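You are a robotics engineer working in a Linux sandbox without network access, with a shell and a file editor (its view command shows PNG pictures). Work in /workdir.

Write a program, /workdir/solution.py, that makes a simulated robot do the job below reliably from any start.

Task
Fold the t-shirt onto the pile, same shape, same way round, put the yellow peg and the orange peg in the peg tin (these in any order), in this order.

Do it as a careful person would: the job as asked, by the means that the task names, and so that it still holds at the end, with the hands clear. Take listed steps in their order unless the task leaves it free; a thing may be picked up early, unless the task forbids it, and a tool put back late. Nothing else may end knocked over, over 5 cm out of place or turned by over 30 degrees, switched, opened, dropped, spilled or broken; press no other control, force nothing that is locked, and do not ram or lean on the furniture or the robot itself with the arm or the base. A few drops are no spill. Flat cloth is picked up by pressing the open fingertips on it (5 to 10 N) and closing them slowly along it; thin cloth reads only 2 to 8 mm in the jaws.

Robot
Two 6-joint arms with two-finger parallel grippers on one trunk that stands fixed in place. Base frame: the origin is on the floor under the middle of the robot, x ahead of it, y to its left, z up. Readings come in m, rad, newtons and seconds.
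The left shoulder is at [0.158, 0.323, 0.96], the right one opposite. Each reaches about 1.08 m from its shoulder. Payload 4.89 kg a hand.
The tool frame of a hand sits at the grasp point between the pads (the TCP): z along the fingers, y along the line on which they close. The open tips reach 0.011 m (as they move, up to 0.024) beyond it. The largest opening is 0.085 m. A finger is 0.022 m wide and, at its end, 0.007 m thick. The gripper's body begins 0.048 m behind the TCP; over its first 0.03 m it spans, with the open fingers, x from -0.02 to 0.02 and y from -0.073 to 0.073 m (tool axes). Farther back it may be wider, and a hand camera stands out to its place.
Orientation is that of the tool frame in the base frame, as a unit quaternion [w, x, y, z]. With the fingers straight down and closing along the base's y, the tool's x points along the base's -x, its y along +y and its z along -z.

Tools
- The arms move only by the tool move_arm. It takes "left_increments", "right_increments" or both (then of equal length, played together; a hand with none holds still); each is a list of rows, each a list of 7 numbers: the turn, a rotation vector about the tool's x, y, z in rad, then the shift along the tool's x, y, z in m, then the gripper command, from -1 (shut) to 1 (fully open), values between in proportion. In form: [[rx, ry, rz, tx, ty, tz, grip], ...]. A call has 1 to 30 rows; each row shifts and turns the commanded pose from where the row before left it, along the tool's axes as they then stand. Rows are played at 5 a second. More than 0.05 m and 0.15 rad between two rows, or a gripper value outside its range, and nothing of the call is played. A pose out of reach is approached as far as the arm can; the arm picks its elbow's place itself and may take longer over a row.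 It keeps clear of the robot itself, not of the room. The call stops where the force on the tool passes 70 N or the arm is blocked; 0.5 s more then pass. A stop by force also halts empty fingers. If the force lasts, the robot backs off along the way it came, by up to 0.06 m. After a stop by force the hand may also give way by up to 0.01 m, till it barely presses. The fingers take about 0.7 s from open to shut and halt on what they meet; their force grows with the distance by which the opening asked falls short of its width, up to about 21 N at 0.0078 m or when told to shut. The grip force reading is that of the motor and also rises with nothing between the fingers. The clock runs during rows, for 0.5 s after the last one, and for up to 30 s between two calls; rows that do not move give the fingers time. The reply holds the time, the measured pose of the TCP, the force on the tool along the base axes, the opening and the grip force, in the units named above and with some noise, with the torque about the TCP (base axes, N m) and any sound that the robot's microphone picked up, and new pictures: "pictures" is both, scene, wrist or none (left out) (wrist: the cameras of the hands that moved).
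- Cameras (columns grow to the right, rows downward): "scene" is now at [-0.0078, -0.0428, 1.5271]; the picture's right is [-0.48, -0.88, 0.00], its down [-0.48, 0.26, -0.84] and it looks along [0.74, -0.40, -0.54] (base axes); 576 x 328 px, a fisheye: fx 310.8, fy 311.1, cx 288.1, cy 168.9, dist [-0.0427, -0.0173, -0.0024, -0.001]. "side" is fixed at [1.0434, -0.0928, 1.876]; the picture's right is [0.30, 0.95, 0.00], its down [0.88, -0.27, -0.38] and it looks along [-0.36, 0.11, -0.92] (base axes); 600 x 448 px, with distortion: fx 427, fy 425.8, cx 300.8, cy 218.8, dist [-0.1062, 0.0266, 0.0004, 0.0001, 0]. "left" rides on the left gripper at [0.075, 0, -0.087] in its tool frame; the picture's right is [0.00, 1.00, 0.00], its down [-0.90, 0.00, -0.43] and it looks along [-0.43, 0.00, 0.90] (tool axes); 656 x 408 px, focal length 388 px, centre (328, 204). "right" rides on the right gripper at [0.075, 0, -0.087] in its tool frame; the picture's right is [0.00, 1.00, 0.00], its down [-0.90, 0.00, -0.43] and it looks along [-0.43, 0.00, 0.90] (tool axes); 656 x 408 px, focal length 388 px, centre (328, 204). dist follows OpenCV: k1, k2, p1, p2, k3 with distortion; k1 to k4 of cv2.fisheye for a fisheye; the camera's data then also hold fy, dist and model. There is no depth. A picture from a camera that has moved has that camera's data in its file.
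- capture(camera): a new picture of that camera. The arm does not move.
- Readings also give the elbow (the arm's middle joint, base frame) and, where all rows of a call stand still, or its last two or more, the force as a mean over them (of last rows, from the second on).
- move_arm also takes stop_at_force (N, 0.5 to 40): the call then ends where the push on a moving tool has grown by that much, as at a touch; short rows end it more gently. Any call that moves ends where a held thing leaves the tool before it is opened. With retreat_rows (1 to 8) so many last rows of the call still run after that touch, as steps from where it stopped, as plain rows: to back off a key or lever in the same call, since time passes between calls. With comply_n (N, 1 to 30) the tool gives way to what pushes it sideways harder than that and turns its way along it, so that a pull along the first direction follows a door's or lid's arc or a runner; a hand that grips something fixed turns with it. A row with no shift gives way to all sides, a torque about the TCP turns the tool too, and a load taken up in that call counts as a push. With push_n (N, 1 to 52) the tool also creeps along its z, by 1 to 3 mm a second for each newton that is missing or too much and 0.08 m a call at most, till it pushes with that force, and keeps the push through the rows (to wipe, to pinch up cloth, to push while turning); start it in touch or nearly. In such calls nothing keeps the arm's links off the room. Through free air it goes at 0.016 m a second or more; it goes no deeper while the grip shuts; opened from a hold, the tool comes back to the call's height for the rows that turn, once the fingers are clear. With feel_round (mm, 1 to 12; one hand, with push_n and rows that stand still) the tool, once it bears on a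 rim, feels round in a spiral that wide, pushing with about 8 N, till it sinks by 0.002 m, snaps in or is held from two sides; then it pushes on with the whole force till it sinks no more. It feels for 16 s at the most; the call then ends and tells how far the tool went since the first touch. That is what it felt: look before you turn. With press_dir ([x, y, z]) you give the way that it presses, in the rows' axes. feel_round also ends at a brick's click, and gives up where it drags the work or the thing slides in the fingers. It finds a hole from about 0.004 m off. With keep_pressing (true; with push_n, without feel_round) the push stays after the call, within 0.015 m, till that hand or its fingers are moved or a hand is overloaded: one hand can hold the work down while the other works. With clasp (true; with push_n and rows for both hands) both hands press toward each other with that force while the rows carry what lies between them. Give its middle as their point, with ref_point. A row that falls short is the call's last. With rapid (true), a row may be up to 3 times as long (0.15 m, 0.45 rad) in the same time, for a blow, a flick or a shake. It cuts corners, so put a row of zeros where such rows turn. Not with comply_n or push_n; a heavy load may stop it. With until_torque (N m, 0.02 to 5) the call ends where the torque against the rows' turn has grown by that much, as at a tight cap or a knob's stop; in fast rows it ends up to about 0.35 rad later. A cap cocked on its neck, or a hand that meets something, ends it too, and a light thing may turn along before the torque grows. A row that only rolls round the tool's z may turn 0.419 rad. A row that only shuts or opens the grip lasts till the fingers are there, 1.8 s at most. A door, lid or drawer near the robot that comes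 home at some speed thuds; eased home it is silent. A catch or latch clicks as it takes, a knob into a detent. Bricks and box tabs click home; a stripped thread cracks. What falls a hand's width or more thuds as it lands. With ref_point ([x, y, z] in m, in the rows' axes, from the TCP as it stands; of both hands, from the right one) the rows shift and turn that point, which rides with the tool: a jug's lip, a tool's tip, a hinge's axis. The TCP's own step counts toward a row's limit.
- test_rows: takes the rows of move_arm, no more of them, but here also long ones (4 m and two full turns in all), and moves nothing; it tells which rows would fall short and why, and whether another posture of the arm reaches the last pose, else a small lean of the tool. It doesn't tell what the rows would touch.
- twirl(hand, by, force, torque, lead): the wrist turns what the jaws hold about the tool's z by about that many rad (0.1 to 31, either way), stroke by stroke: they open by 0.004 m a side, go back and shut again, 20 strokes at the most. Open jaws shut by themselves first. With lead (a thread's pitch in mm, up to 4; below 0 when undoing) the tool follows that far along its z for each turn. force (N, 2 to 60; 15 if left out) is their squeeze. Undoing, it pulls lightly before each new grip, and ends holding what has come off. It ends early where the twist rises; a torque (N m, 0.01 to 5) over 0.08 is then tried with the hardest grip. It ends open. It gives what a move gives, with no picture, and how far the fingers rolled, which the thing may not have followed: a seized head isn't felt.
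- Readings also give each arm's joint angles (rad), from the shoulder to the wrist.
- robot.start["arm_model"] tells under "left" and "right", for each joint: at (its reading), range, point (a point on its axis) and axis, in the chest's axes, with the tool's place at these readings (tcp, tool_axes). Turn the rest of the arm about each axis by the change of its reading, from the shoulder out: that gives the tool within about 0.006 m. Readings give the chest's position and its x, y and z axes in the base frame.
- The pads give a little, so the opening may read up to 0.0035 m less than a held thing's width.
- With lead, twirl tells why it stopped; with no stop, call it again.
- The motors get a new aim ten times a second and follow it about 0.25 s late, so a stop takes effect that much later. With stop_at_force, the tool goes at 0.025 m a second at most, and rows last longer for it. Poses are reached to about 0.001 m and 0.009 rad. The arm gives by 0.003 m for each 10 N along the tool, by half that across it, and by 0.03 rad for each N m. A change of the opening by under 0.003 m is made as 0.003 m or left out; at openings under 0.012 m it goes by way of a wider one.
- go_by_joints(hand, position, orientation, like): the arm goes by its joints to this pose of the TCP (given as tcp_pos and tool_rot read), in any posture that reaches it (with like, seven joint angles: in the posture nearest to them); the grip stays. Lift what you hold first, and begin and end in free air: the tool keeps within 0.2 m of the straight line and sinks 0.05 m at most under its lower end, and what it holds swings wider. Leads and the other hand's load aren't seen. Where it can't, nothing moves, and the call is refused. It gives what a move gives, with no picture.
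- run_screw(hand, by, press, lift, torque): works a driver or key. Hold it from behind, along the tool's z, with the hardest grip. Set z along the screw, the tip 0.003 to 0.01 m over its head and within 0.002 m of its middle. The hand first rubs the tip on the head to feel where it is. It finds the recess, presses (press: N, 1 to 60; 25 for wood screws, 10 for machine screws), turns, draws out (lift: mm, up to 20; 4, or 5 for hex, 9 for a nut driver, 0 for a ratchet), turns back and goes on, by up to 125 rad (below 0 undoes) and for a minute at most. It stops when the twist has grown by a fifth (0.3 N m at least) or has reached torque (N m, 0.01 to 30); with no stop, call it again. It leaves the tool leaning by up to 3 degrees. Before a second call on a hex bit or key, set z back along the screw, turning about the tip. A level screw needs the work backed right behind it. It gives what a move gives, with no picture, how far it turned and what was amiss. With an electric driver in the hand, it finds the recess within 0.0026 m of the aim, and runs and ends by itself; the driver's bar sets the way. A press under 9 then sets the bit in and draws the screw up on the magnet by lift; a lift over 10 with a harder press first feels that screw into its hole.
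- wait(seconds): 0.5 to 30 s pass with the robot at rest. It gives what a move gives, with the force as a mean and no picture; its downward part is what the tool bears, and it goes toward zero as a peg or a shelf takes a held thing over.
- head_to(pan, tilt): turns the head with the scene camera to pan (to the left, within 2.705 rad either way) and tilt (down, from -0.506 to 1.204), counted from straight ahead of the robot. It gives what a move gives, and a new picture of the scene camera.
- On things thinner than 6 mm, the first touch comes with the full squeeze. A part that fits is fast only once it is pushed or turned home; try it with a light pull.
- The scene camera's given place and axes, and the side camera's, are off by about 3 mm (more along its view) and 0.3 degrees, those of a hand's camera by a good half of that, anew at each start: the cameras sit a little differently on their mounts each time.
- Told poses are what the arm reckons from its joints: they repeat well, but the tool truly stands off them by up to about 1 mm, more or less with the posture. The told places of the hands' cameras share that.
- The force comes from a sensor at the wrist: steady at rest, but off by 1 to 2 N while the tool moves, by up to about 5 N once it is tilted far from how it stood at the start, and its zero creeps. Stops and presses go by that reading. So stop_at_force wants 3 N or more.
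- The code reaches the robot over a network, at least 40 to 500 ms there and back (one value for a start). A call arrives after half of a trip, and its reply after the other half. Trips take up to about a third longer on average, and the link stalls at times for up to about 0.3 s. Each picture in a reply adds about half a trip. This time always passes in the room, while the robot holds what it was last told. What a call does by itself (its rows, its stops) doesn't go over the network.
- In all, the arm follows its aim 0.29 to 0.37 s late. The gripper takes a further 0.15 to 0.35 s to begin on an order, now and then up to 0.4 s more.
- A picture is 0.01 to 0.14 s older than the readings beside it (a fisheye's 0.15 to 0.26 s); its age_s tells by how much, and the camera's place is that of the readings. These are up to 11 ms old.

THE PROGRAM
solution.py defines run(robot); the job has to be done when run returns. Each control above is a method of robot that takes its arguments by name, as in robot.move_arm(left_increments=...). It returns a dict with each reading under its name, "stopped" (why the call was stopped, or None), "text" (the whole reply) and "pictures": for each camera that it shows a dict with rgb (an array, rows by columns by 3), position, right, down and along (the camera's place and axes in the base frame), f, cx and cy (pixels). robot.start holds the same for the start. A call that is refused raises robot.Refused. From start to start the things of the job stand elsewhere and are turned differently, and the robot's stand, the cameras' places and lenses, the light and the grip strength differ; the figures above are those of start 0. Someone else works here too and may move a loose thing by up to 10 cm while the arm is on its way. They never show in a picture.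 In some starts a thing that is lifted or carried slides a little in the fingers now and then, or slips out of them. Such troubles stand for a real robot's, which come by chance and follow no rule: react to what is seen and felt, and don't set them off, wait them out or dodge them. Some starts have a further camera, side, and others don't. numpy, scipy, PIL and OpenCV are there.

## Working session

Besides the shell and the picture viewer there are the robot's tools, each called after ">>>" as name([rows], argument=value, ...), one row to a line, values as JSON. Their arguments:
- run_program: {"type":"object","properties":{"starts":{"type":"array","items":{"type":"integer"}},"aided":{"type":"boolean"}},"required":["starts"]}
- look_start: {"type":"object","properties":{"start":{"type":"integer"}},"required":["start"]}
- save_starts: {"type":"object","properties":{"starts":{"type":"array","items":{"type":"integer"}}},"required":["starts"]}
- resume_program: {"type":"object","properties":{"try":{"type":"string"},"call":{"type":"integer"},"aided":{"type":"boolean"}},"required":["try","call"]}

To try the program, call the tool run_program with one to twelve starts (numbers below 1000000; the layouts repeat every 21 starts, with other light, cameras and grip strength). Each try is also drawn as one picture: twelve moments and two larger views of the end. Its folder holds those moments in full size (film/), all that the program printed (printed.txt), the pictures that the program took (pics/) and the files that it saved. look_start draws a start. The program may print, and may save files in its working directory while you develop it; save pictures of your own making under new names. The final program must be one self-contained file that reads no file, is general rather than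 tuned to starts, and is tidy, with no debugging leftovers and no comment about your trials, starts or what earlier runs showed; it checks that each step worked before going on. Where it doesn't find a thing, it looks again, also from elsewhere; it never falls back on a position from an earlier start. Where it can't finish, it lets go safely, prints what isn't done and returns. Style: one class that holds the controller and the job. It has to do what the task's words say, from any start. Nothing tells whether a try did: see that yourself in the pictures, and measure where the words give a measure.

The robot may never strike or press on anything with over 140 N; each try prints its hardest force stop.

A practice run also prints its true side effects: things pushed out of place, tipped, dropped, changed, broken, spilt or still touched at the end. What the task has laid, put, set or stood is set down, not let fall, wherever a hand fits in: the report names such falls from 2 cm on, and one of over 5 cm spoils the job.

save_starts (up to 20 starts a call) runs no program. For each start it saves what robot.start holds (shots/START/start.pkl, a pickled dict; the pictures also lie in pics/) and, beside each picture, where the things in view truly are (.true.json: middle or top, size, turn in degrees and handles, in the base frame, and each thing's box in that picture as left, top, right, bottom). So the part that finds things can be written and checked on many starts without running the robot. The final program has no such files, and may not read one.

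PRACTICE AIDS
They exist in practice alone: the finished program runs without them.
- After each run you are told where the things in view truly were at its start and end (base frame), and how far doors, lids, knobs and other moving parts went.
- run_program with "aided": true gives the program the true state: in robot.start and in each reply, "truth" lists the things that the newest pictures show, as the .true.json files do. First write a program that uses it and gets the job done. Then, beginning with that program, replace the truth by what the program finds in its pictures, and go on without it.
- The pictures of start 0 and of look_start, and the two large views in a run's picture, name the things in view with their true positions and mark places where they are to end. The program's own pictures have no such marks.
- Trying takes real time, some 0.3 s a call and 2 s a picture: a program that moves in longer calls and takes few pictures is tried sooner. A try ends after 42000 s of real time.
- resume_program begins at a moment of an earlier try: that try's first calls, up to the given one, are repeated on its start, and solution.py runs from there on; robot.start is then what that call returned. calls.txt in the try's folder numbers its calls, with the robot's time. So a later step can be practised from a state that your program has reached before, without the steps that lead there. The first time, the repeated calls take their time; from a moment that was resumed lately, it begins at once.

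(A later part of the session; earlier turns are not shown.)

View /workdir/v/s.png

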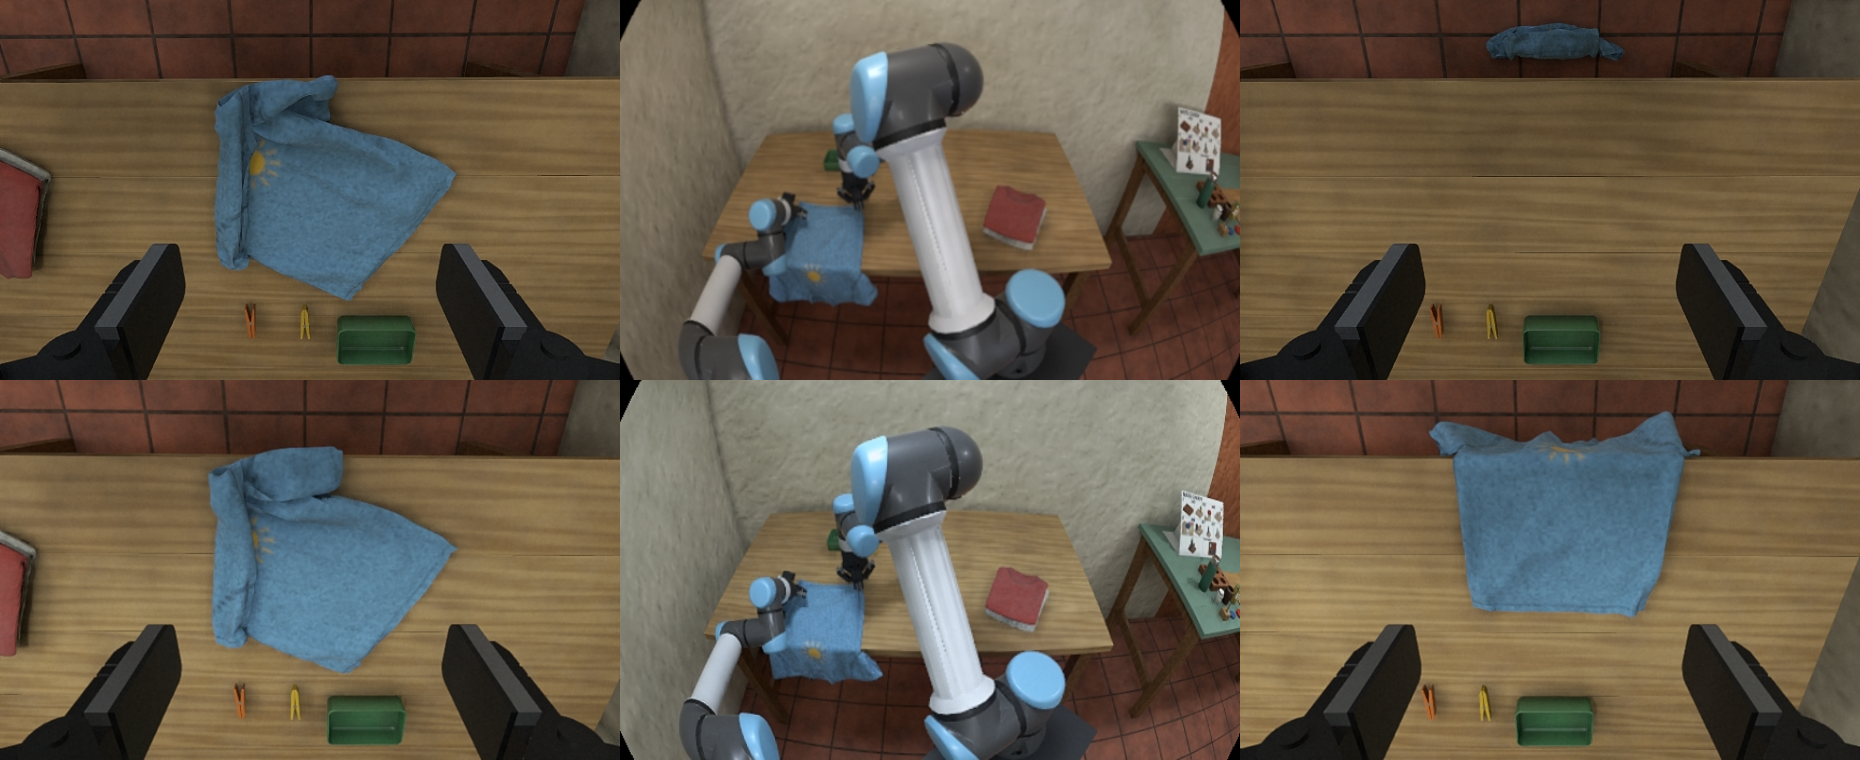

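```bash
cd /workdir; wc -l src/main.py; sed -n 1,420p src/main.py
```

```text
1131 src/main.py
"""Fold a crumpled t-shirt onto its pile, then put two pegs in the peg tin.

Places are complex numbers in the table's frame: the real part is the depth from
the table's near edge, the imaginary part runs to the left along that edge.
Heights are counted from the table top.
"""
from collections import namedtuple

import cv2
import numpy as np
from scipy.spatial.transform import Rotation

# A pose of the fingertips. `lean` is the way the fingers point, as long as their angle from upright.
Pose = namedtuple("Pose", "at height yaw lean width")
Place = namedtuple("Place", "at yaw")

HANDS = ("left", "right")
SIDE = {"left": 1, "right": -1}
DEG = np.pi / 180
DOWN = np.diag([-1.0, 1.0, -1.0])
FULL_OPENING = 0.085
USUAL_TABLE_HEIGHT = 0.74
FRONT_FACE = 0.016  # seen from the head, the table's front face adds this much to its top
UPRIGHT_REACH, LEANED_REACH = 0.915, 1.05
CORNERS = np.array([1 + 1j, -1 + 1j, -1 - 1j, 1 - 1j])
PEGS = ("yellow peg", "orange peg")
PINCH_WIDTH = 0.035
HEM_HALF = 0.209  # from the hem to the waist, where the shirt is halved
PRINT_FROM_HEM = 0.28
WAIST_DEPTH = 0.166  # drawn this far onto the table, the halved shirt's open end juts over the edge
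CLAMP_LINE, PINCH_LINE = 0.078, 0.09  # how far from its middle the halved shirt is held, at collar and waist
CLAMP_LEAN = 70 * DEG
LAYER = 0.0012  # what one layer of cloth reads between the fingers
WAIST_ON_PILE = -0.093  # where the waist's pinch comes down, along the pile from its middle
# The way down to the pile: the pinch's place across the pile, its height over it, the shirt's turn in degrees.
Z_FOLD = ((-0.05, 0.3, -3), (0.062, 0.205, -3), (0.118, 0.172, -3), (0.1, 0.14, -2), (0.03, 0.105, 0),
          (-0.032, 0.04, 2), (-0.061, 0.026, 2), (-0.082, 0.023, 2))

# Colours as (log red/green, log blue/green), counted from the colour of the table's wood.
COLOURS = {
    "wood": lambda r, b: (abs(r) < 0.11) & (abs(b) < 0.13),
    "shirt": lambda r, b: (b - r > 0.8) & (b > 0.3),
    "print": lambda r, b: (b < 0.15) & (r > -0.3),
    "pile": lambda r, b: (r > 0.22) & (b > 0.14),
    "tin": lambda r, b: (r < -0.36) & (b < 0.2),
    "yellow peg": lambda r, b: (b < -0.4) & (r < 0.24) & (r > -0.3),
    "orange peg": lambda r, b: (r > 0.3) & (b < -0.1),
}
# The height at which a thing's outline is seen, and the least area and greatest radius of that outline.
OUTLINES = {
    "shirt": (0.006, 0.012, 0.35),
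    "pile": (0.03, 0.028, 0.2),
    "tin": (0.036, 0.008, 0.125),
    "yellow peg": (0.011, 0.0003, 0.065),
    "orange peg": (0.011, 0.0003, 0.065),
}


class LaundryRobot:
    def __init__(self, robot):
        self.robot = robot
        self.readings = dict(robot.start)
        self.table_z = USUAL_TABLE_HEIGHT
        self.origin, self.inward = 0j, 1 + 0j
        self.table_ends = (0.0, 0.0)
        self.places = {}
        self.aim = {}
        self.safe_poses = {}
        self.picture = None
        self.pile = self.pile_home = self.pile_spot = self.pile_size = self.pile_height = None
        self.tin_home = self.spread_spot = self.shirt_line = self.halving_line = self.packet_offset = None
        self.hem_way = 0.0
        self.read_aims()

    # ------------------------------------------------------------------ geometry

    @staticmethod
    def unit(angle):
        return np.exp(1j * angle)

    @staticmethod
    def wrap(angle, about=0.0, period=2 * np.pi):
        return about + (angle - about + period / 2) % period - period / 2

    @staticmethod
    def tip_length(width):
        """How far the fingertips reach beyond the TCP at this opening."""
        return np.sqrt(0.0572 ** 2 - max(width / 2 - 0.005, 0) ** 2) - 0.0332

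    @staticmethod
    def distance_to_line(points, start, end):
        along = np.clip(((points - start) / (end - start + 1e-9)).real, 0, 1)
        return abs(points - start - along * (end - start))

    @staticmethod
    def rectangle(points):
        """The smallest rectangle round the points: its Place (yaw along its length) and size."""
        (x, y), (a, b), angle = cv2.minAreaRect(np.c_[points.real, points.imag].astype(np.float32))
        return Place(complex(x, y), angle * DEG + (a < b) * np.pi / 2), complex(max(a, b), min(a, b))

    def to_base(self, at, height):
        flat = self.origin + np.asarray(at) * self.inward
        return np.stack([flat.real, flat.imag, np.broadcast_to(self.table_z + height, flat.shape)], -1)

    def to_table(self, point):
        return (complex(point[0], point[1]) - self.origin) / self.inward

    def shoulder(self, hand):
        return self.to_table(self.robot.start["arm_model"][hand]["point"][0])

    def heading(self, hand, at):
        return np.angle(at - self.shoulder(hand))

    def tool_frame(self, pose):
        """The TCP and the tool's axes in the base frame."""
        lean = pose.lean * self.inward
        axes = (Rotation.from_rotvec([lean.imag, -lean.real, 0])
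                * Rotation.from_rotvec([0, 0, pose.yaw + np.angle(self.inward)])).as_matrix() @ DOWN
        return self.to_base(pose.at, pose.height) - self.tip_length(pose.width) * axes[:, 2], axes

    def measured_pose(self, hand, width, about):
        w, x, y, z = self.readings[hand + "_tool_rot"]
        axes = Rotation.from_quat([x, y, z, w]).as_matrix()
        tip = np.array(self.readings[hand + "_tcp_pos"]) + self.tip_length(width) * axes[:, 2]
        lean = np.arccos(np.clip(-axes[2, 2], -1, 1)) * self.unit(np.arctan2(axes[1, 2], axes[0, 2]))
        upright = Rotation.from_rotvec([-lean.imag, lean.real, 0]).as_matrix() @ axes @ DOWN
        yaw = np.arctan2(upright[1, 0], upright[0, 0]) - np.angle(self.inward)
        return Pose(self.to_table(tip), tip[2] - self.table_z, self.wrap(yaw, about), lean / self.inward, width)

    def spare_reach(self, hand, pose):
        """How much farther the arm could stretch in this pose."""
        tilt, length = abs(pose.lean), 0.242 + self.tip_length(pose.width)
        aside = pose.lean * np.sinc(tilt / np.pi)
        wrist = pose.at - length * aside - self.shoulder(hand)
        rise = self.table_z + pose.height + length * np.cos(tilt) - self.robot.start["chest position"][2]
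        ahead = self.unit(np.angle(wrist) + SIDE[hand] * np.arcsin(np.minimum(0.134 / abs(wrist), 1)))
        pitch = np.arctan2((aside / ahead).real, np.cos(tilt))
        return 0.817 - np.hypot((wrist / ahead).real - 0.1 * np.cos(pitch), rise - 0.1 * np.sin(pitch))

    def in_reach(self, hand, pose):
        """The pose, leaned away from the shoulder as far as the arm needs to get there."""
        step = 2 * DEG * self.unit(self.heading(hand, pose.at))
        while self.spare_reach(hand, pose) < 0.01 and abs(pose.lean) < 75 * DEG:
            pose = pose._replace(lean=pose.lean + step)
        return pose

    def level_in_reach(self, hand, pose):
        """The pose brought into reach, first by the lean that keeps both fingertips level."""
        step = 2 * DEG * self.unit(self.wrap(pose.yaw, self.heading(hand, pose.at), np.pi))
        while self.spare_reach(hand, pose) < 0.01 and abs(pose.lean + step) < 38 * DEG:
            pose = pose._replace(lean=pose.lean + step)
        return self.in_reach(hand, pose)

    def grip_pose(self, hand, at, yaw, width, play=0.0, most_lean=42):
        """A pose with both fingertips level, as upright and as near this yaw as reach allows, or None."""
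        heading = self.heading(hand, at)
        turns = np.arange(-play, play + 1, 5)
        options = sorted(((lean, turn) for lean in range(0, most_lean + 1, 3) for turn in turns),
                         key=lambda option: option[0] + 0.7 * abs(option[1]))
        for lean, turn in options:
            way = self.wrap(yaw + turn * DEG, heading, np.pi)
            pose = Pose(at, 0.0, way, lean * DEG * self.unit(way), width)
            if self.spare_reach(hand, pose) > 0.01:
                return pose
        return None

    # ------------------------------------------------------------------ motion

    def call(self, control, **arguments):
        reply = getattr(self.robot, control)(**arguments)
        self.readings.update(reply)
        return reply

    def read_aims(self):
        for hand in HANDS:
            width = min(self.readings[hand + "_opening"], FULL_OPENING)
            self.aim[hand] = self.measured_pose(hand, width, 0.0)

    def force(self, hand):
        return np.array(self.readings[hand + "_ft_force"])

    def opening(self, hand):
        return self.readings[hand + "_opening"]

    def move(self, *steps, **options):
        """Play the steps and tell whether the hands got to their end.

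        A step maps hands to poses; "stride" is its longest row (m), "rows" their least number.
        """
        hands = [hand for hand in HANDS if any(hand in step for step in steps)]
        rows = {hand: [] for hand in hands}
        for step in steps:
            goals = {hand: step.get(hand, self.aim[hand]) for hand in hands}
            stride, count = step.get("stride", 0.048), step.get("rows", 1)
            for hand, goal in goals.items():
                start = self.aim[hand]
                shift = np.linalg.norm(self.tool_frame(goal)[0] - self.tool_frame(start)[0])
                turn = np.hypot(goal.yaw - start.yaw, abs(goal.lean - start.lean))
                count = max(count, int(np.ceil(max(shift / stride, turn / (2.9 * max(stride, 0.048))))))
            for hand, goal in goals.items():
                rows[hand] += self.rows_between(self.aim[hand], goal, count)
                self.aim[hand] = goal
        for first in range(0, len(rows[hands[0]]), 30):
            part = {hand + "_increments": rows[hand][first:first + 30] for hand in hands}
            table = np.concatenate(list(part.values()))
            rapid = (np.linalg.norm(table[:, :3], axis=1).max() > 0.149
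                     or np.linalg.norm(table[:, 3:6], axis=1).max() > 0.0499)
            reply = self.call("move_arm", **part, **options, **({"rapid": True} if rapid else {}))
            if reply["stopped"]:
                break
        misses = [self.settle_aim(hand, reply["stopped"], hand not in steps[-1]) for hand in hands]
        return not reply["stopped"] and max(misses) < 0.03

    def settle_aim(self, hand, stopped, resting):
        """Return how far a hand is from its aim, and take its measured place as the aim if it
        was stopped, fell short or rests in free air."""
        aim = self.aim[hand]
        measured = self.measured_pose(hand, aim.width, aim.yaw)
        miss = np.linalg.norm(self.tool_frame(aim)[0] - self.tool_frame(measured)[0])
        astray = stopped or miss > 0.012
        turned = np.hypot(measured.yaw - aim.yaw, abs(measured.lean - aim.lean)) > 0.03
        if astray and (turned or "measured" in (stopped or "")):
            self.aim[hand] = measured
        elif astray or resting and np.linalg.norm(self.force(hand)) < 8:
            self.aim[hand] = aim._replace(at=measured.at, height=measured.height)
        return miss

    def feel(self, step, force):
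        """Move until the hand touches something, and tell whether it did."""
        self.move(step, stop_at_force=force)
        return "force" in (self.readings["stopped"] or "")

    def rows_between(self, start, goal, count):
        rows = []
        tcp, axes = self.tool_frame(start)
        for index in range(1, count + 1):
            pose = Pose(*(a + (b - a) * index / count for a, b in zip(start, goal)))
            next_tcp, next_axes = self.tool_frame(pose)
            row = [*Rotation.from_matrix(axes.T @ next_axes).as_rotvec(), *(axes.T @ (next_tcp - tcp)),
                   np.clip(2 * pose.width / FULL_OPENING - 1, -1, 1)]
            rows.append([float(value) for value in row])
            tcp, axes = next_tcp, next_axes
        return rows

    def raised(self, hand, pose, height):
        return self.in_reach(hand, pose._replace(height=height))

    def rest_pose(self, hand):
        return Pose(self.shoulder(hand) + 0.4, 0.3, 0.0, 0j, FULL_OPENING)

    def travel(self, goals, clearance=0.12):
        """Steps that take hands to these poses, up and over whatever lies on the table."""
        up = {hand: self.raised(hand, self.aim[hand], clearance)
              for hand in goals if self.aim[hand].height < clearance - 0.01}
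        over = {hand: self.raised(hand, goal, max(goal.height, clearance)) for hand, goal in goals.items()}
        steps = [{**up, "stride": 0.07}] if up else []
        steps.append({**over, "stride": 0.12})
        if any(goal.height < clearance for goal in goals.values()):
            steps.append({**goals, "stride": 0.06})
        return steps

    def rest(self):
        self.move(*self.travel({hand: self.rest_pose(hand) for hand in HANDS}))

    def with_other_resting(self, hand, pose):
        return {**{other: self.rest_pose(other) for other in HANDS}, hand: pose}

    def touch(self, hand, at, expected):
        """Feel for the height of a surface."""
        pose = self.in_reach(hand, Pose(at, expected + 0.03, self.heading(hand, at), 0j, 0.0))
        self.move(*self.travel(self.with_other_resting(hand, pose), expected + 0.12), {"rows": 2})
        if not self.feel({hand: pose._replace(height=expected - 0.04)}, 5):
            raise RuntimeError("felt no surface where one was expected")
        return self.aim[hand].height - 0.009 * np.sin(abs(pose.lean))

    # ------------------------------------------------------------------ vision

    @staticmethod
    def project(camera, points):
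        ray = (points - camera["position"]) @ np.array([camera["right"], camera["down"], camera["along"]]).T
        flat = (ray[..., 0] + 1j * ray[..., 1]) / np.maximum(ray[..., 2], 1e-3)
        if camera.get("model") == "fisheye":
            angle = np.minimum(np.arctan(abs(flat)), 1.3)
            flat = flat / (abs(flat) + 1e-9) * angle * np.polyval([*camera["dist"][::-1], 1], angle ** 2)
        return (camera["f"] * flat.real + camera["cx"],
                camera.get("fy", camera["f"]) * flat.imag + camera["cy"])

    @staticmethod
    def tints(picture):
        """Log red/green, log blue/green and log brightness of each pixel, counted from the wood's."""
        logs = np.log(cv2.GaussianBlur(picture["rgb"].astype(np.float32), (0, 0), 0.6) + 4)
        tints = np.dstack([logs[..., 0] - logs[..., 1], logs[..., 2] - logs[..., 1], logs[..., 1]])
        lit = tints[tints[..., 2] > 3.5]
        counts, reds, blues = np.histogram2d(lit[:, 0], lit[:, 1], [40, 50], [[0.05, 0.45], [-0.7, -0.2]])
        counts = cv2.GaussianBlur(counts, (0, 0), 2)
        peaks = (counts == cv2.dilate(counts, np.ones((7, 7)))) & (counts >= 0.12 * counts.max())
        yellowest = blues[:-1] < blues[peaks.any(axis=0).argmax()] + 0.12
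        red, blue = np.unravel_index((counts * yellowest).argmax(), counts.shape)
        wood = lit[(abs(lit[:, 0] - reds[red]) < 0.06) & (abs(lit[:, 1] - blues[blue]) < 0.06)]
        return tints - (np.median(wood, axis=0) if len(wood) > 500 else np.float32([0.22, -0.39, 4.6]))

    def top_view(self, picture, centre, half, height, step):
        """A grid of places round the centre, and the tints that the picture shows there at this height."""
        if "tints" not in picture:
            picture["tints"] = self.tints(picture)
        ticks = np.arange(-half, half, step)
        grid = centre + ticks[:, None] + 1j * ticks[None, :]
        columns, rows = self.project(picture, self.to_base(grid, height))
        return grid, cv2.remap(picture["tints"], columns.astype(np.float32), rows.astype(np.float32),
                               cv2.INTER_LINEAR, borderValue=(0, 0, -9))

    @staticmethod
    def coloured(view, name, darkest=-1.7):
        return COLOURS[name](view[..., 0], view[..., 1]) & (view[..., 2] > darkest)

    @staticmethod
    def morph(mask, operation, size):
        kernel = cv2.getStructuringElement(cv2.MORPH_ELLIPSE, (size, size))
        return cv2.morphologyEx(mask.astype(np.uint8), operation, kernel) > 0

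    @staticmethod
    def patches(mask):
        """The mask's patches with their holes filled, largest first."""
        contours, _ = cv2.findContours(mask.astype(np.uint8), cv2.RETR_EXTERNAL, cv2.CHAIN_APPROX_NONE)
        return [cv2.drawContours(np.zeros(mask.shape, np.uint8), [contour], 0, 1, -1) > 0
                for contour in sorted(contours, key=cv2.contourArea, reverse=True)[:6]]

    def on_table(self, at, margin=0.0):
        return ((at.real > margin) & (at.real < 0.7 - margin)
                & (at.imag > self.table_ends[0] + margin) & (at.imag < self.table_ends[1] - margin))

    def outline(self, picture, name, centre, half, step, whole=True):
        """The places that a thing covers, or None; unless `whole`, a part of it may be hidden."""
        height, area, radius = OUTLINES[name]
        grid, view = self.top_view(picture, centre, half, height, step)
        blurred = name in PEGS and not whole
        mask = self.coloured(view * (2, 2, 1) if blurred else view, name)
        mask = self.morph(mask & self.on_table(grid, 0.025 if blurred else 0.0), cv2.MORPH_CLOSE,
                          11 if name in PEGS and whole else 5)
        hidden = view[..., 2] < -1.25
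        hidden[[0, -1], :] = hidden[:, [0, -1]] = True
        patches = self.patches(self.morph(mask, cv2.MORPH_OPEN, 3))
        for patch in sorted(patches, key=lambda patch: -(view[patch, :2] ** 4).sum()):
            points = grid[patch]
            if len(points) * step ** 2 < area * (1 if whole else 0.3) or abs(points - points.mean()).max() > radius:
                continue
            inner, outer = (self.morph(patch, cv2.MORPH_DILATE, 2 * int(gap / step) + 1) for gap in (0.008, 0.018))
            ring = outer & ~inner & self.on_table(grid)
            if self.coloured(view, "wood")[ring].mean() > 0.35 and (hidden[ring].mean() < 0.08 or not whole):
                return points
        return None

    def scene_picture(self, pan):
        return self.call("head_to", pan=float(pan), tilt=0.72)["pictures"]["scene"]

    def look_at(self, hand, at, height, way=None):
        """A picture of this place from a hand's camera."""
        way = self.heading(hand, at) if way is None else way
        pose = Pose(at + (0.09 - 0.58 * height) * self.unit(way), height, way, 0j, FULL_OPENING)
        while self.spare_reach(hand, pose) < 0.01:
            pose = pose._replace(at=pose.at - 0.01 * self.unit(self.heading(hand, pose.at)))
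        self.move(*self.travel(self.with_other_resting(hand, pose)), {"rows": 1})
        self.picture = self.call("capture", camera=hand)["pictures"][hand]
        return self.picture

    def nearer_hand(self, *places):
        return min(HANDS, key=lambda hand: max(abs(at - self.shoulder(hand)) for at in places))

    def find_table(self, picture):
        """Set the table's frame from the straight edge of wood that faces the robot."""
        grid, view = self.top_view(picture, self.to_table((0.6, 0)), 1.2, 0.0, 0.005)
        wood = self.morph(self.coloured(view, "wood", -0.75), cv2.MORPH_CLOSE, 3)
        top = np.any([np.zeros_like(wood)] + [patch for patch in self.patches(self.morph(wood, cv2.MORPH_OPEN, 7))
                                              if patch.sum() > 2500], axis=0)
        if top.sum() < 8000:
            return False
        inner = self.origin + grid[top][::10] * self.inward
        rim = self.origin + grid[top & ~self.morph(top, cv2.MORPH_ERODE, 3)] * self.inward

        def edge_points(angle):
            depth = (rim / self.unit(angle)).real
            lines = np.percentile((inner / self.unit(angle)).real, 8) - np.arange(0, 0.2, 0.004)
            near = abs(depth - lines[:, None]) < 0.007
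            return rim[near[near.sum(axis=1).argmax()]]

        rough = max(np.arange(-60, 60, 0.5) * DEG, key=lambda angle: len(edge_points(angle)))
        edge = edge_points(rough) / self.unit(rough)
        if len(edge) < 80 or not 0.3 < edge.real.mean() < 1.0:
            return False
        self.inward = self.unit(rough - np.arctan(np.polyfit(edge.imag, edge.real, 1)[0]))
        self.origin = (np.median((edge_points(rough) / self.inward).real) + FRONT_FACE) * self.inward
        self.table_ends = (0.0, 0.0)
        self.widen_table(picture)
        self.read_aims()
        return True

    def widen_table(self, picture):
        """Let the table's ends take in all of its top that the picture shows."""
        grid, view = self.top_view(picture, 0j, 1.3, 0.0, 0.005)
        wood = self.coloured(view, "wood", -0.75)
        bands = [wood[(grid.real[:, 0] > depth) & (grid.real[:, 0] < depth + 0.06)].mean(axis=0) > 0.9
                 for depth in (0.01, 0.2, 0.4)]
        top = np.r_[self.table_ends, grid.imag[0, self.morph(np.any(bands, axis=0)[None], cv2.MORPH_OPEN, 9)[0]]]
        self.table_ends = (top.min(), top.max())

    def rough_place(self, picture, name):
        points = self.outline(picture, name, 0.3 + 1j * np.mean(self.table_ends), 0.9, 0.003, whole=False)
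        return None if points is None else points.mean()

    def sightings(self, name):
        """Where a thing may be: where it was last seen, then where the head and the hands see it."""
        yield self.places.get(name)
        self.rest()
        yield self.rough_place(self.scene_picture(np.angle(self.inward)), name)
        for at in 0.24 + 1j * np.linspace(self.table_ends[0] + 0.15, self.table_ends[1] - 0.2, 5):
            self.widen_table(self.look_at(self.nearer_hand(at), at, 0.42))
            yield self.rough_place(self.picture, name)

    def inspect(self, name):
        """Look at a thing from close by and return its outline."""
```

```bash
cd /workdir; sed -n 420,790p src/main.py
```

```text
        """Look at a thing from close by and return its outline."""
        height, half, step = (0.31, 0.36, 0.0015) if name in ("shirt", "pile") else (0.2, 0.22, 0.001)
        for at in self.sightings(name):
            for extra in (0.0, 0.1, 0.05):
                if at is None:
                    break
                picture = self.look_at(self.nearer_hand(at), at, height + extra)
                points = self.outline(picture, name, at, half, step)
                if points is not None:
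                    self.places[name] = points.mean()
                    return points
                at = self.rough_place(picture, name)
        raise RuntimeError(f"the {name} is nowhere to be seen")

    def glance(self, picture):
        """Note roughly where everything is, and look for what this picture does not show."""
        for name in OUTLINES:
            at = self.rough_place(picture, name)
            if at is None:
                self.inspect(name)
            else:
                self.places[name] = at

    def survey(self):
        """Find the table and, roughly, everything on it."""
        self.rest()
        if not any(self.find_table(self.scene_picture(pan)) for pan in (0, -0.7, 0.7)):
            raise RuntimeError("the table is nowhere to be seen")
        picture = self.scene_picture(np.angle(self.inward))
        self.find_table(picture)
        self.glance(picture)

    # ------------------------------------------------------------------ pegs and tin

    def peg_place(self, name):
        points = self.inspect(name)
        middle = points.mean()
        yaw = np.angle(((points - middle) ** 2).sum()) / 2
        along = ((points - middle) / self.unit(yaw)).real
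        return Place(middle + (along.max() + along.min()) / 2 * self.unit(yaw), yaw)

    def tin_place(self):
        return self.rectangle(self.inspect("tin"))

    def carry(self, hand, grip, goals, lift, thickness, opening):
        """Grip a thing and set it down at the first of the goals where nothing is in its way.

        Tell whether it stayed in the hand.
        """
        def moved_with_it(*steps):
            return self.move(*steps) and thickness[0] < self.opening(hand) < thickness[1]

        def over(pose, height):
            return {hand: pose._replace(height=pose.height + height, width=0.0), "stride": 0.04}

        above = self.with_other_resting(hand, grip._replace(height=grip.height + 0.05))
        if not self.move(*self.travel(above), {hand: grip}):
            return False
        held = moved_with_it({**over(grip, 0.0), "rows": 3}, {"rows": 2})
        for goal in goals:
            held = held and moved_with_it(over(self.aim[hand]._replace(height=goal.height), lift), over(goal, lift),
                                          over(goal, min(lift, 0.034)))
            if not (held and self.feel(over(goal, -0.001), 4) and self.aim[hand].height > goal.height + 0.006):
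                break
        opened = self.aim[hand]._replace(width=opening)
        self.move({hand: opened, "rows": 2}, {"rows": 2}, {hand: self.raised(hand, opened, 0.09)})
        return held

    def move_peg(self, name, peg, spots, yaw=None, floor=0.0):
        """Take a peg to the first free one of these spots, turned to this yaw, and tell whether it got there."""
        hand = self.nearer_hand(peg.at, spots[0])
        grip = self.grip_pose(hand, peg.at, peg.yaw, 0.045, play=35)
        if grip is None:
            raise RuntimeError(f"the {name} is out of reach")
        skew = abs(self.wrap(grip.yaw - peg.yaw, 0, np.pi))
        grip = grip._replace(height=0.004 + 0.011 * np.sin(abs(grip.lean)), width=0.042 + 0.04 * skew)
        yaw = grip.yaw if yaw is None else self.wrap(yaw, self.heading(hand, spots[0]), np.pi)
        goals = [self.in_reach(hand, Pose(spot, grip.height + floor, yaw, abs(grip.lean) * self.unit(yaw), 0.0))
                 for spot in spots]
        held = self.carry(hand, grip, goals, 0.062, (0.009, 0.026), 0.027)
        self.places[name] = self.aim[hand].at if held else (peg.at + self.aim[hand].at) / 2
        return held

    def slide_tin(self, goal):
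        """Hold the tin by its rim and move it, just clear of the table, to a Place."""
        for _ in range(4):
            tin, size = self.tin_place()
            turn = self.wrap(goal.yaw - tin.yaw, 0, np.pi)
            if abs(tin.at - goal.at) < 0.015 and abs(turn) < 10 * DEG:
                return
            hand = self.nearer_hand(tin.at, goal.at)
            options = []
            for wall in range(4):
                way = self.unit(tin.yaw + wall * np.pi / 2)
                rim = way * ((size.imag if wall % 2 else size.real) / 2 - 0.004)
                yaw = self.wrap(np.angle(way) + np.pi / 2, self.heading(hand, tin.at), np.pi)
                for lean in np.arange(0, 36, 5) * DEG:
                    grip = Pose(tin.at + rim, 0.018, yaw, lean * self.unit(yaw), 0.04)
                    down = Pose(goal.at + rim * self.unit(turn), 0.018, yaw + turn,
                                lean * self.unit(yaw + turn), 0.0)
                    spare = min(self.spare_reach(hand, grip), self.spare_reach(hand, down))
                    twisted = abs(down.yaw - self.heading(hand, down.at)) > 150 * DEG
                    options.append((lean + abs(rim) + twisted + 100 * max(0.01 - spare, 0), grip, down))
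            _, grip, down = min(options, key=lambda option: option[0])
            held = self.carry(hand, grip, [down], 0.005, (0.0012, 0.009), 0.04)
            self.places["tin"] = goal.at if held else self.aim[hand].at
        raise RuntimeError("the tin would not go where it should")

    def free_spot(self, start, radius, allowed):
        """The handiest place for a thing of this size among those that the test allows."""
        spots = (np.arange(0, 0.6, 0.01)[:, None] + 1j * np.arange(-1.2, 1.2, 0.01)).ravel()
        spots = spots[self.on_table(spots, radius + 0.015) & allowed(spots)]
        if not len(spots):
            raise RuntimeError("there is no free place on the table")
        stretch = np.min([np.maximum(abs(spots - self.shoulder(hand)), abs(start - self.shoulder(hand)) - 0.1)
                          for hand in HANDS], axis=0)
        return spots[np.argmin(abs(spots - start) + 6 * np.maximum(stretch - UPRIGHT_REACH, 0))]

    def beyond_work(self, at):
        """Places counted from the far left corner of the strip on which the shirt and the pile will move."""
        return at - complex(0.35 + 0.06 * np.sin(self.spread_spot.yaw), self.halving_line + 0.21)

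    def clear_of_work(self, at):
        return np.maximum(self.beyond_work(at).real, self.beyond_work(at).imag)

    def make_room(self):
        """Move the pegs and the tin out of the way, as far as they are in it."""
        home = parking = self.tin_place()[0].at
        if self.clear_of_work(home) < 0.05:
            parking = self.free_spot(home, 0.07, lambda at: self.clear_of_work(at) > 0.055)
        for name, other in zip(PEGS, PEGS[::-1]):
            def room(at):
                return np.minimum(self.clear_of_work(at) - 0.03, self.distance_to_line(at, home, parking) - 0.125)

            for _ in range(3):
                at = self.places[name]
                if self.clear_of_work(at) > 0.02 and (parking == home or room(at) > -0.015):
                    break
                peg = self.peg_place(name)
                spot = self.free_spot(peg.at, 0.035, lambda at: (room(at) > 0) & (abs(at - self.places[other]) > 0.1))
                if not self.move_peg(name, peg, [spot], 0.0):
                    self.inspect(name)
        if parking != home:
            self.tin_home, _ = self.tin_place()
            deep = self.beyond_work(parking).real > self.beyond_work(parking).imag
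            self.slide_tin(Place(parking, np.pi / 2 if deep else 0.0))

    def lies_in_tin(self, name, tin, size):
        """Whether the last picture shows the whole peg within the tin's walls."""
        grid, view = self.top_view(self.picture, tin.at, 0.15, 0.015, 0.001)
        local = (grid - tin.at) / self.unit(tin.yaw)
        peg = self.morph(self.coloured(view * (1.8, 1.8, 1), name, -2.5), cv2.MORPH_OPEN, 3)
        inside = local[peg & (abs(local.real) < size.real / 2) & (abs(local.imag) < size.imag / 2)]
        return len(inside) > 250 and self.rectangle(inside)[1].real > 0.055

    def put_pegs_in_tin(self):
        yaw = None
        for name, side in zip(PEGS, (1, -1)):
            for _ in range(6):
                tin, size = self.tin_place()
                yaw = tin.yaw if yaw is None else self.wrap(tin.yaw, yaw, np.pi)
                if self.lies_in_tin(name, tin, size):
                    break
                peg = self.peg_place(name)
                hand = self.nearer_hand(peg.at, tin.at)
                if abs(peg.at - self.shoulder(hand)) > UPRIGHT_REACH + 0.07:
                    spot = self.free_spot(peg.at, 0.05, lambda at: np.min(
                        [abs(at - self.places[thing]) - (0.22 if thing in ("shirt", "pile") else 0.13)
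                         for thing in OUTLINES if thing != name], axis=0) > 0)
                    self.move_peg(name, peg, [spot])
                    continue
                spots = tin.at + side * np.array([0.018 + 0.014j, 0.019j, -0.018 + 0.019j]) * self.unit(yaw)
                self.move_peg(name, peg, spots, yaw, floor=0.004)
            else:
                raise RuntimeError(f"the {name} is not in the tin")

    # ------------------------------------------------------------------ the pile

    def measure_pile(self):
        """Find the pile's size, its height and the end at which its collar lies."""
        points = self.inspect("pile")
        (at, yaw), self.pile_size = self.rectangle(points)
        local = (points - at) / self.unit(yaw)
        middle = local.real[abs(local.imag) < 0.02]
        notch_ahead = self.pile_size.real / 2 - middle.max() > self.pile_size.real / 2 + middle.min()
        self.pile = Place(at, self.wrap(yaw + (0 if notch_ahead else np.pi)))
        self.pile_height = self.touch("right", at - 0.04 * self.unit(self.pile.yaw), 0.04)

    def see_pile(self, loaded):
        """Where the pile is now, with or without the shirt on it."""
        if loaded:
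            self.places["shirt"] = self.pile.at
            at, yaw = self.packet_place()
            yaw = self.wrap(yaw - self.packet_offset.yaw, self.pile.yaw, np.pi / 2)
            at -= self.packet_offset.at * self.unit(yaw)
        else:
            self.places["pile"] = self.pile.at
            (at, yaw), _ = self.rectangle(self.inspect("pile"))
            yaw = self.wrap(yaw, self.pile.yaw, np.pi)
        self.pile = Place(at, yaw)
        self.places["pile"] = at

    def push_contact(self, start, goal):
        """For pushes along arcs between Places: the way to push in the pile's frame, the point
        of its side to push on, and how hard such a push is to keep steady (above 1: too hard)."""
        turn = goal.yaw - start.yaw
        way = (goal.at - start.at) * self.unit(-start.yaw - turn / 2) / np.sinc(turn / 2 / np.pi)
        feet = 0.46 * (CORNERS.real * self.pile_size.real + 1j * CORNERS.imag * self.pile_size.imag)
        friction = self.unit(np.angle(way[..., None] + 1j * turn[..., None] * feet))
        moment = (np.conj(feet) * friction).imag.sum(-1)
        quarter = np.round(np.angle(friction.sum(-1)) / (np.pi / 2))
        normal = self.unit(quarter * np.pi / 2)
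        force = friction.sum(-1) / normal + 1e-6
        depth = np.where(quarter % 2, self.pile_size.imag, self.pile_size.real) / 2
        span = (self.pile_size.real + self.pile_size.imag) / 2 - depth
        offset = -(moment + depth * force.imag) / force.real
        difficulty = np.maximum(abs(np.angle(force)) / (24 * DEG), abs(offset) / (span - 0.04))
        return normal, (1j * np.clip(offset, 0.05 - span, span - 0.05) - depth) * normal, difficulty

    def along_arc(self, start, goal, part):
        turn = goal.yaw - start.yaw
        bend = self.unit((part - 1) * turn / 2) * np.sinc(part * turn / 2 / np.pi) / np.sinc(turn / 2 / np.pi)
        return Place(start.at + (goal.at - start.at) * part * bend, start.yaw + part * turn)

    def pusher(self, place, normal, contact, gap, lean):
        """The pose of the open fingers, this far from a point of the pile's side; leaning back, they
        meet its top first."""
        way = normal * self.unit(place.yaw)
        at = place.at + contact * self.unit(place.yaw) - (gap + 0.013 + 0.035 * max(-lean, 0)) * way
        return Pose(at, 0.003 + 0.011 * abs(lean), np.angle(way), lean * way, 0.078)

    def push_cost(self, start, goal, loaded, left_limit):
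        normal, contact, difficulty = self.push_contact(start, goal)
        cost = 1 + abs(goal.at - start.at) + 3 * difficulty ** 2 + 30 * np.maximum(difficulty - 0.55, 0)
        for part in (0.0, 0.33, 0.67, 1.0):
            place = self.along_arc(start, goal, part)
            poses = [self.pusher(place, normal, contact, 0.025, lean * DEG) for lean in (4 if loaded else -20, 20)]
            spares = [self.spare_reach("right", pose) for pose in poses]
            most = np.maximum(*spares)
            trespass = [0.005 - most, (0.025 - most) / 30, spares[1] - 0.58, poses[1].at.imag + 0.025 - left_limit]
            if part:
                at, way = place.at, self.unit(place.yaw)
                width = (abs(way.imag) * self.pile_size.real + abs(way.real) * self.pile_size.imag) / 2
                trespass += [0.08 - at.real, at.real - 0.3, at.imag + width - left_limit,
                             self.table_ends[0] + 0.14 - at.imag]
            cost = cost + 1000 * np.maximum(np.max(trespass, axis=0), 0)
        return cost

    def next_push(self, goal, loaded, left_limit):
        """The end of the first push on the easiest way of up to six pushes to the goal."""
        random = np.random.default_rng(0)
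        lateral, yaws = zip(*((place.at.imag, place.yaw) for place in (self.pile_home, self.pile_spot)))
        at = np.r_[self.pile.at, goal.at, random.uniform(0.085, 0.28, 400)
                   + 1j * random.uniform(min(lateral) - 0.15, max(lateral) + 0.05, 400)]
        yaw = np.r_[self.pile.yaw, goal.yaw, random.uniform(min(yaws) - 0.25, max(yaws) + 0.25, 400)]
        cost = self.push_cost(Place(at[:, None], yaw[:, None]), Place(at[None, :], yaw[None, :]), loaded, left_limit)
        np.fill_diagonal(cost, 0)
        to_goal = cost[:, 1]
        for _ in range(4):
            to_goal = (cost + to_goal).min(axis=1)
        best = 1 + np.argmin((cost[0] + to_goal)[1:])
        return Place(at[best], yaw[best])

    def push_pile(self, goal):
        """Push the lowest garment along an arc with the right hand's open fingers."""
        normal, contact, _ = self.push_contact(Place(*map(np.array, self.pile)), Place(*map(np.array, goal)))
        length = abs(goal.at - self.pile.at) + 0.1 * abs(goal.yaw - self.pile.yaw)
        track = [self.along_arc(self.pile, goal, part) for part in np.linspace(0, 1, 2 + int(length / 0.03))]
        middle = track[len(track) // 2]
        twist = self.wrap(middle.yaw + np.angle(normal), self.heading("right", middle.at), np.pi) - middle.yaw

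        def beside(place, gap):
            poses = [self.pusher(place, normal, contact, gap, lean * DEG)._replace(yaw=place.yaw + twist)
                     for lean in sorted(range(-24, 25, 4), key=lambda lean: abs(lean - 12.5))]
            return max(poses, key=lambda pose: min(self.spare_reach("right", pose), 0.008))

        first = beside(self.pile, 0.025)
        if self.move(*self.travel({"right": first._replace(height=0.03)}, 0.13), {"rows": 1}):
            self.move({"right": first}, *({"right": beside(place, 0.0)} for place in track), {"rows": 1},
                      {"right": beside(goal, 0.025)})
            self.pile = goal

    def slide_pile(self, goal, loaded, left_limit, slack):
        """Push the pile till it stands within this distance of a Place, and turned about as little."""
        for attempt in range(12):
            miss = max(abs(self.pile.at - goal.at), 0.1 * abs(self.pile.yaw - goal.yaw))
            if miss < slack + 0.003 * max(attempt - 4, 0):
                return
            self.push_pile(self.next_push(goal, loaded, left_limit))
            self.see_pile(loaded)
        raise RuntimeError("the pile would not go where it should")

    def plan_work(self):
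        """Choose where the pile will stand, as far right as the left hand can work, and the shirt will lie."""
        left, right = (self.shoulder(hand) for hand in HANDS)
        yaw = np.angle(right - left) - 6 * DEG
        spots = 0.107 + 0.035 * abs(np.cos(yaw)) + 1j * np.arange(*self.table_ends, 0.005)
        stretch = abs(spots + complex(WAIST_ON_PILE, max(Z_FOLD)[0]) * self.unit(yaw) - left)
        line = min(spots.imag[stretch < max(1.035, stretch.min() + 0.008)].min(), self.table_ends[1] - 0.56)
        self.pile_spot = Place(complex(spots[0].real, line), yaw)
        self.halving_line = line + 0.345 + 0.05 * abs(np.cos(yaw))
        self.shirt_line = min(self.halving_line - 0.03, left.imag - 0.05)
        self.spread_spot = self.choose_spread_spot(left, right)

    def choose_spread_spot(self, left, right):
        """Where the heap's ends will be laid down, and the way from there to the hem: clear of the pile,
        as far as may be between the arms, and turned as far as the left hand needs to reach the hem."""
        chest, ahead = (left + right) / 2, (left - right) / 1j
        between = chest.imag + (0.28 - chest.real) * ahead.imag / ahead.real
        line = min(self.shirt_line, max(between + 0.08, self.places["pile"].imag + 0.4))
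        spots = [Place(1j * line + (0.145 - 0.25j) * np.sin(yaw), yaw) for yaw in np.arange(0, 76, 15) * DEG]
        return next((spot for spot in spots
                     if abs(spot.at + (0.31 + 0.09j) * self.unit(spot.yaw) - left) < LEANED_REACH), spots[-1])

    # ------------------------------------------------------------------ the shirt

    def holds_cloth(self, hand):
        return self.opening(hand) > LAYER

    def pinch(self, grips, taut=False):
        """Press the open fingertips on the cloth, close them and lift a little; tell whether each hand holds some.

        On cloth that lies taut, the hands draw together by as much as their fingers gather between them.
        """
        middle = np.mean([pose.at for pose in {**self.aim, **grips}.values()])
        grips = {hand: self.level_in_reach(hand, pose._replace(height=0.05)) for hand, pose in grips.items()}

        def at(height, gathered=0.0, shut=False):
            poses = {}
            for hand, pose in grips.items():
                inward = np.angle(middle - pose.at)
                slack = taut * gathered * pose.width / 2 * abs(np.sin(inward - pose.yaw)) * self.unit(inward)
                poses[hand] = pose._replace(at=pose.at + slack, width=0.0 if shut else pose.width,
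                                            height=height + 0.011 * np.sin(abs(pose.lean)))
            return poses

        self.move(*self.travel(at(0.05), 0.1), {"rows": 1})
        for depth in (0.0005, 0.001, 0.002):
            self.move(at(0.008), {**at(-depth), "rows": 2}, *[at(-depth, 0.4)] * taut, {**at(-depth, 1, True), "rows": 4},
                      {"rows": 2}, at(0.003, 1, True), {"rows": 1}, {**at(0.018, 1, True), "rows": 2}, {"rows": 2})
            jammed = [hand for hand in grips if self.opening(hand) > 5.7 * LAYER and depth < 0.002]
            grips = {hand: pose._replace(at=pose.at + 0.004 * self.unit(np.angle(middle - pose.at)))
                     for hand, pose in grips.items() if hand in jammed or not self.holds_cloth(hand)}
            if not grips:
                self.safe_poses = dict(self.aim)
                return True
            self.move({**at(0.035), "rows": 2}, {"rows": 1})
        self.release()
        return False

    def let_go(self, away, opening=0.035):
        """Open the hands and draw them off the cloth, each by its shift."""
        opened = {hand: self.aim[hand]._replace(width=opening, height=self.aim[hand].height + 0.003) for hand in away}
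        self.move({**opened, "rows": 2}, {"rows": 1},
                  {hand: self.raised(hand, pose._replace(at=pose.at + away[hand]), pose.height + 0.07)
                   for hand, pose in opened.items()})

    def release(self):
        self.let_go({hand: -0.05 * self.aim[hand].lean for hand in HANDS})

    def carry_cloth(self, *steps):
        """Move with cloth in both hands and tell whether it stayed there; if not, lay it down on the table."""
        if self.move(*steps) and all(map(self.holds_cloth, HANDS)):
            return True
        self.move({hand: self.raised(hand, pose, max(pose.height, min(self.aim[hand].height, 0.12)))
                   for hand, pose in self.safe_poses.items()}, self.safe_poses)
        self.release()
        return False

    def heap_mismatch(self, points):
        """The area in which the right hand's camera shows the shirt elsewhere than on these places."""
```

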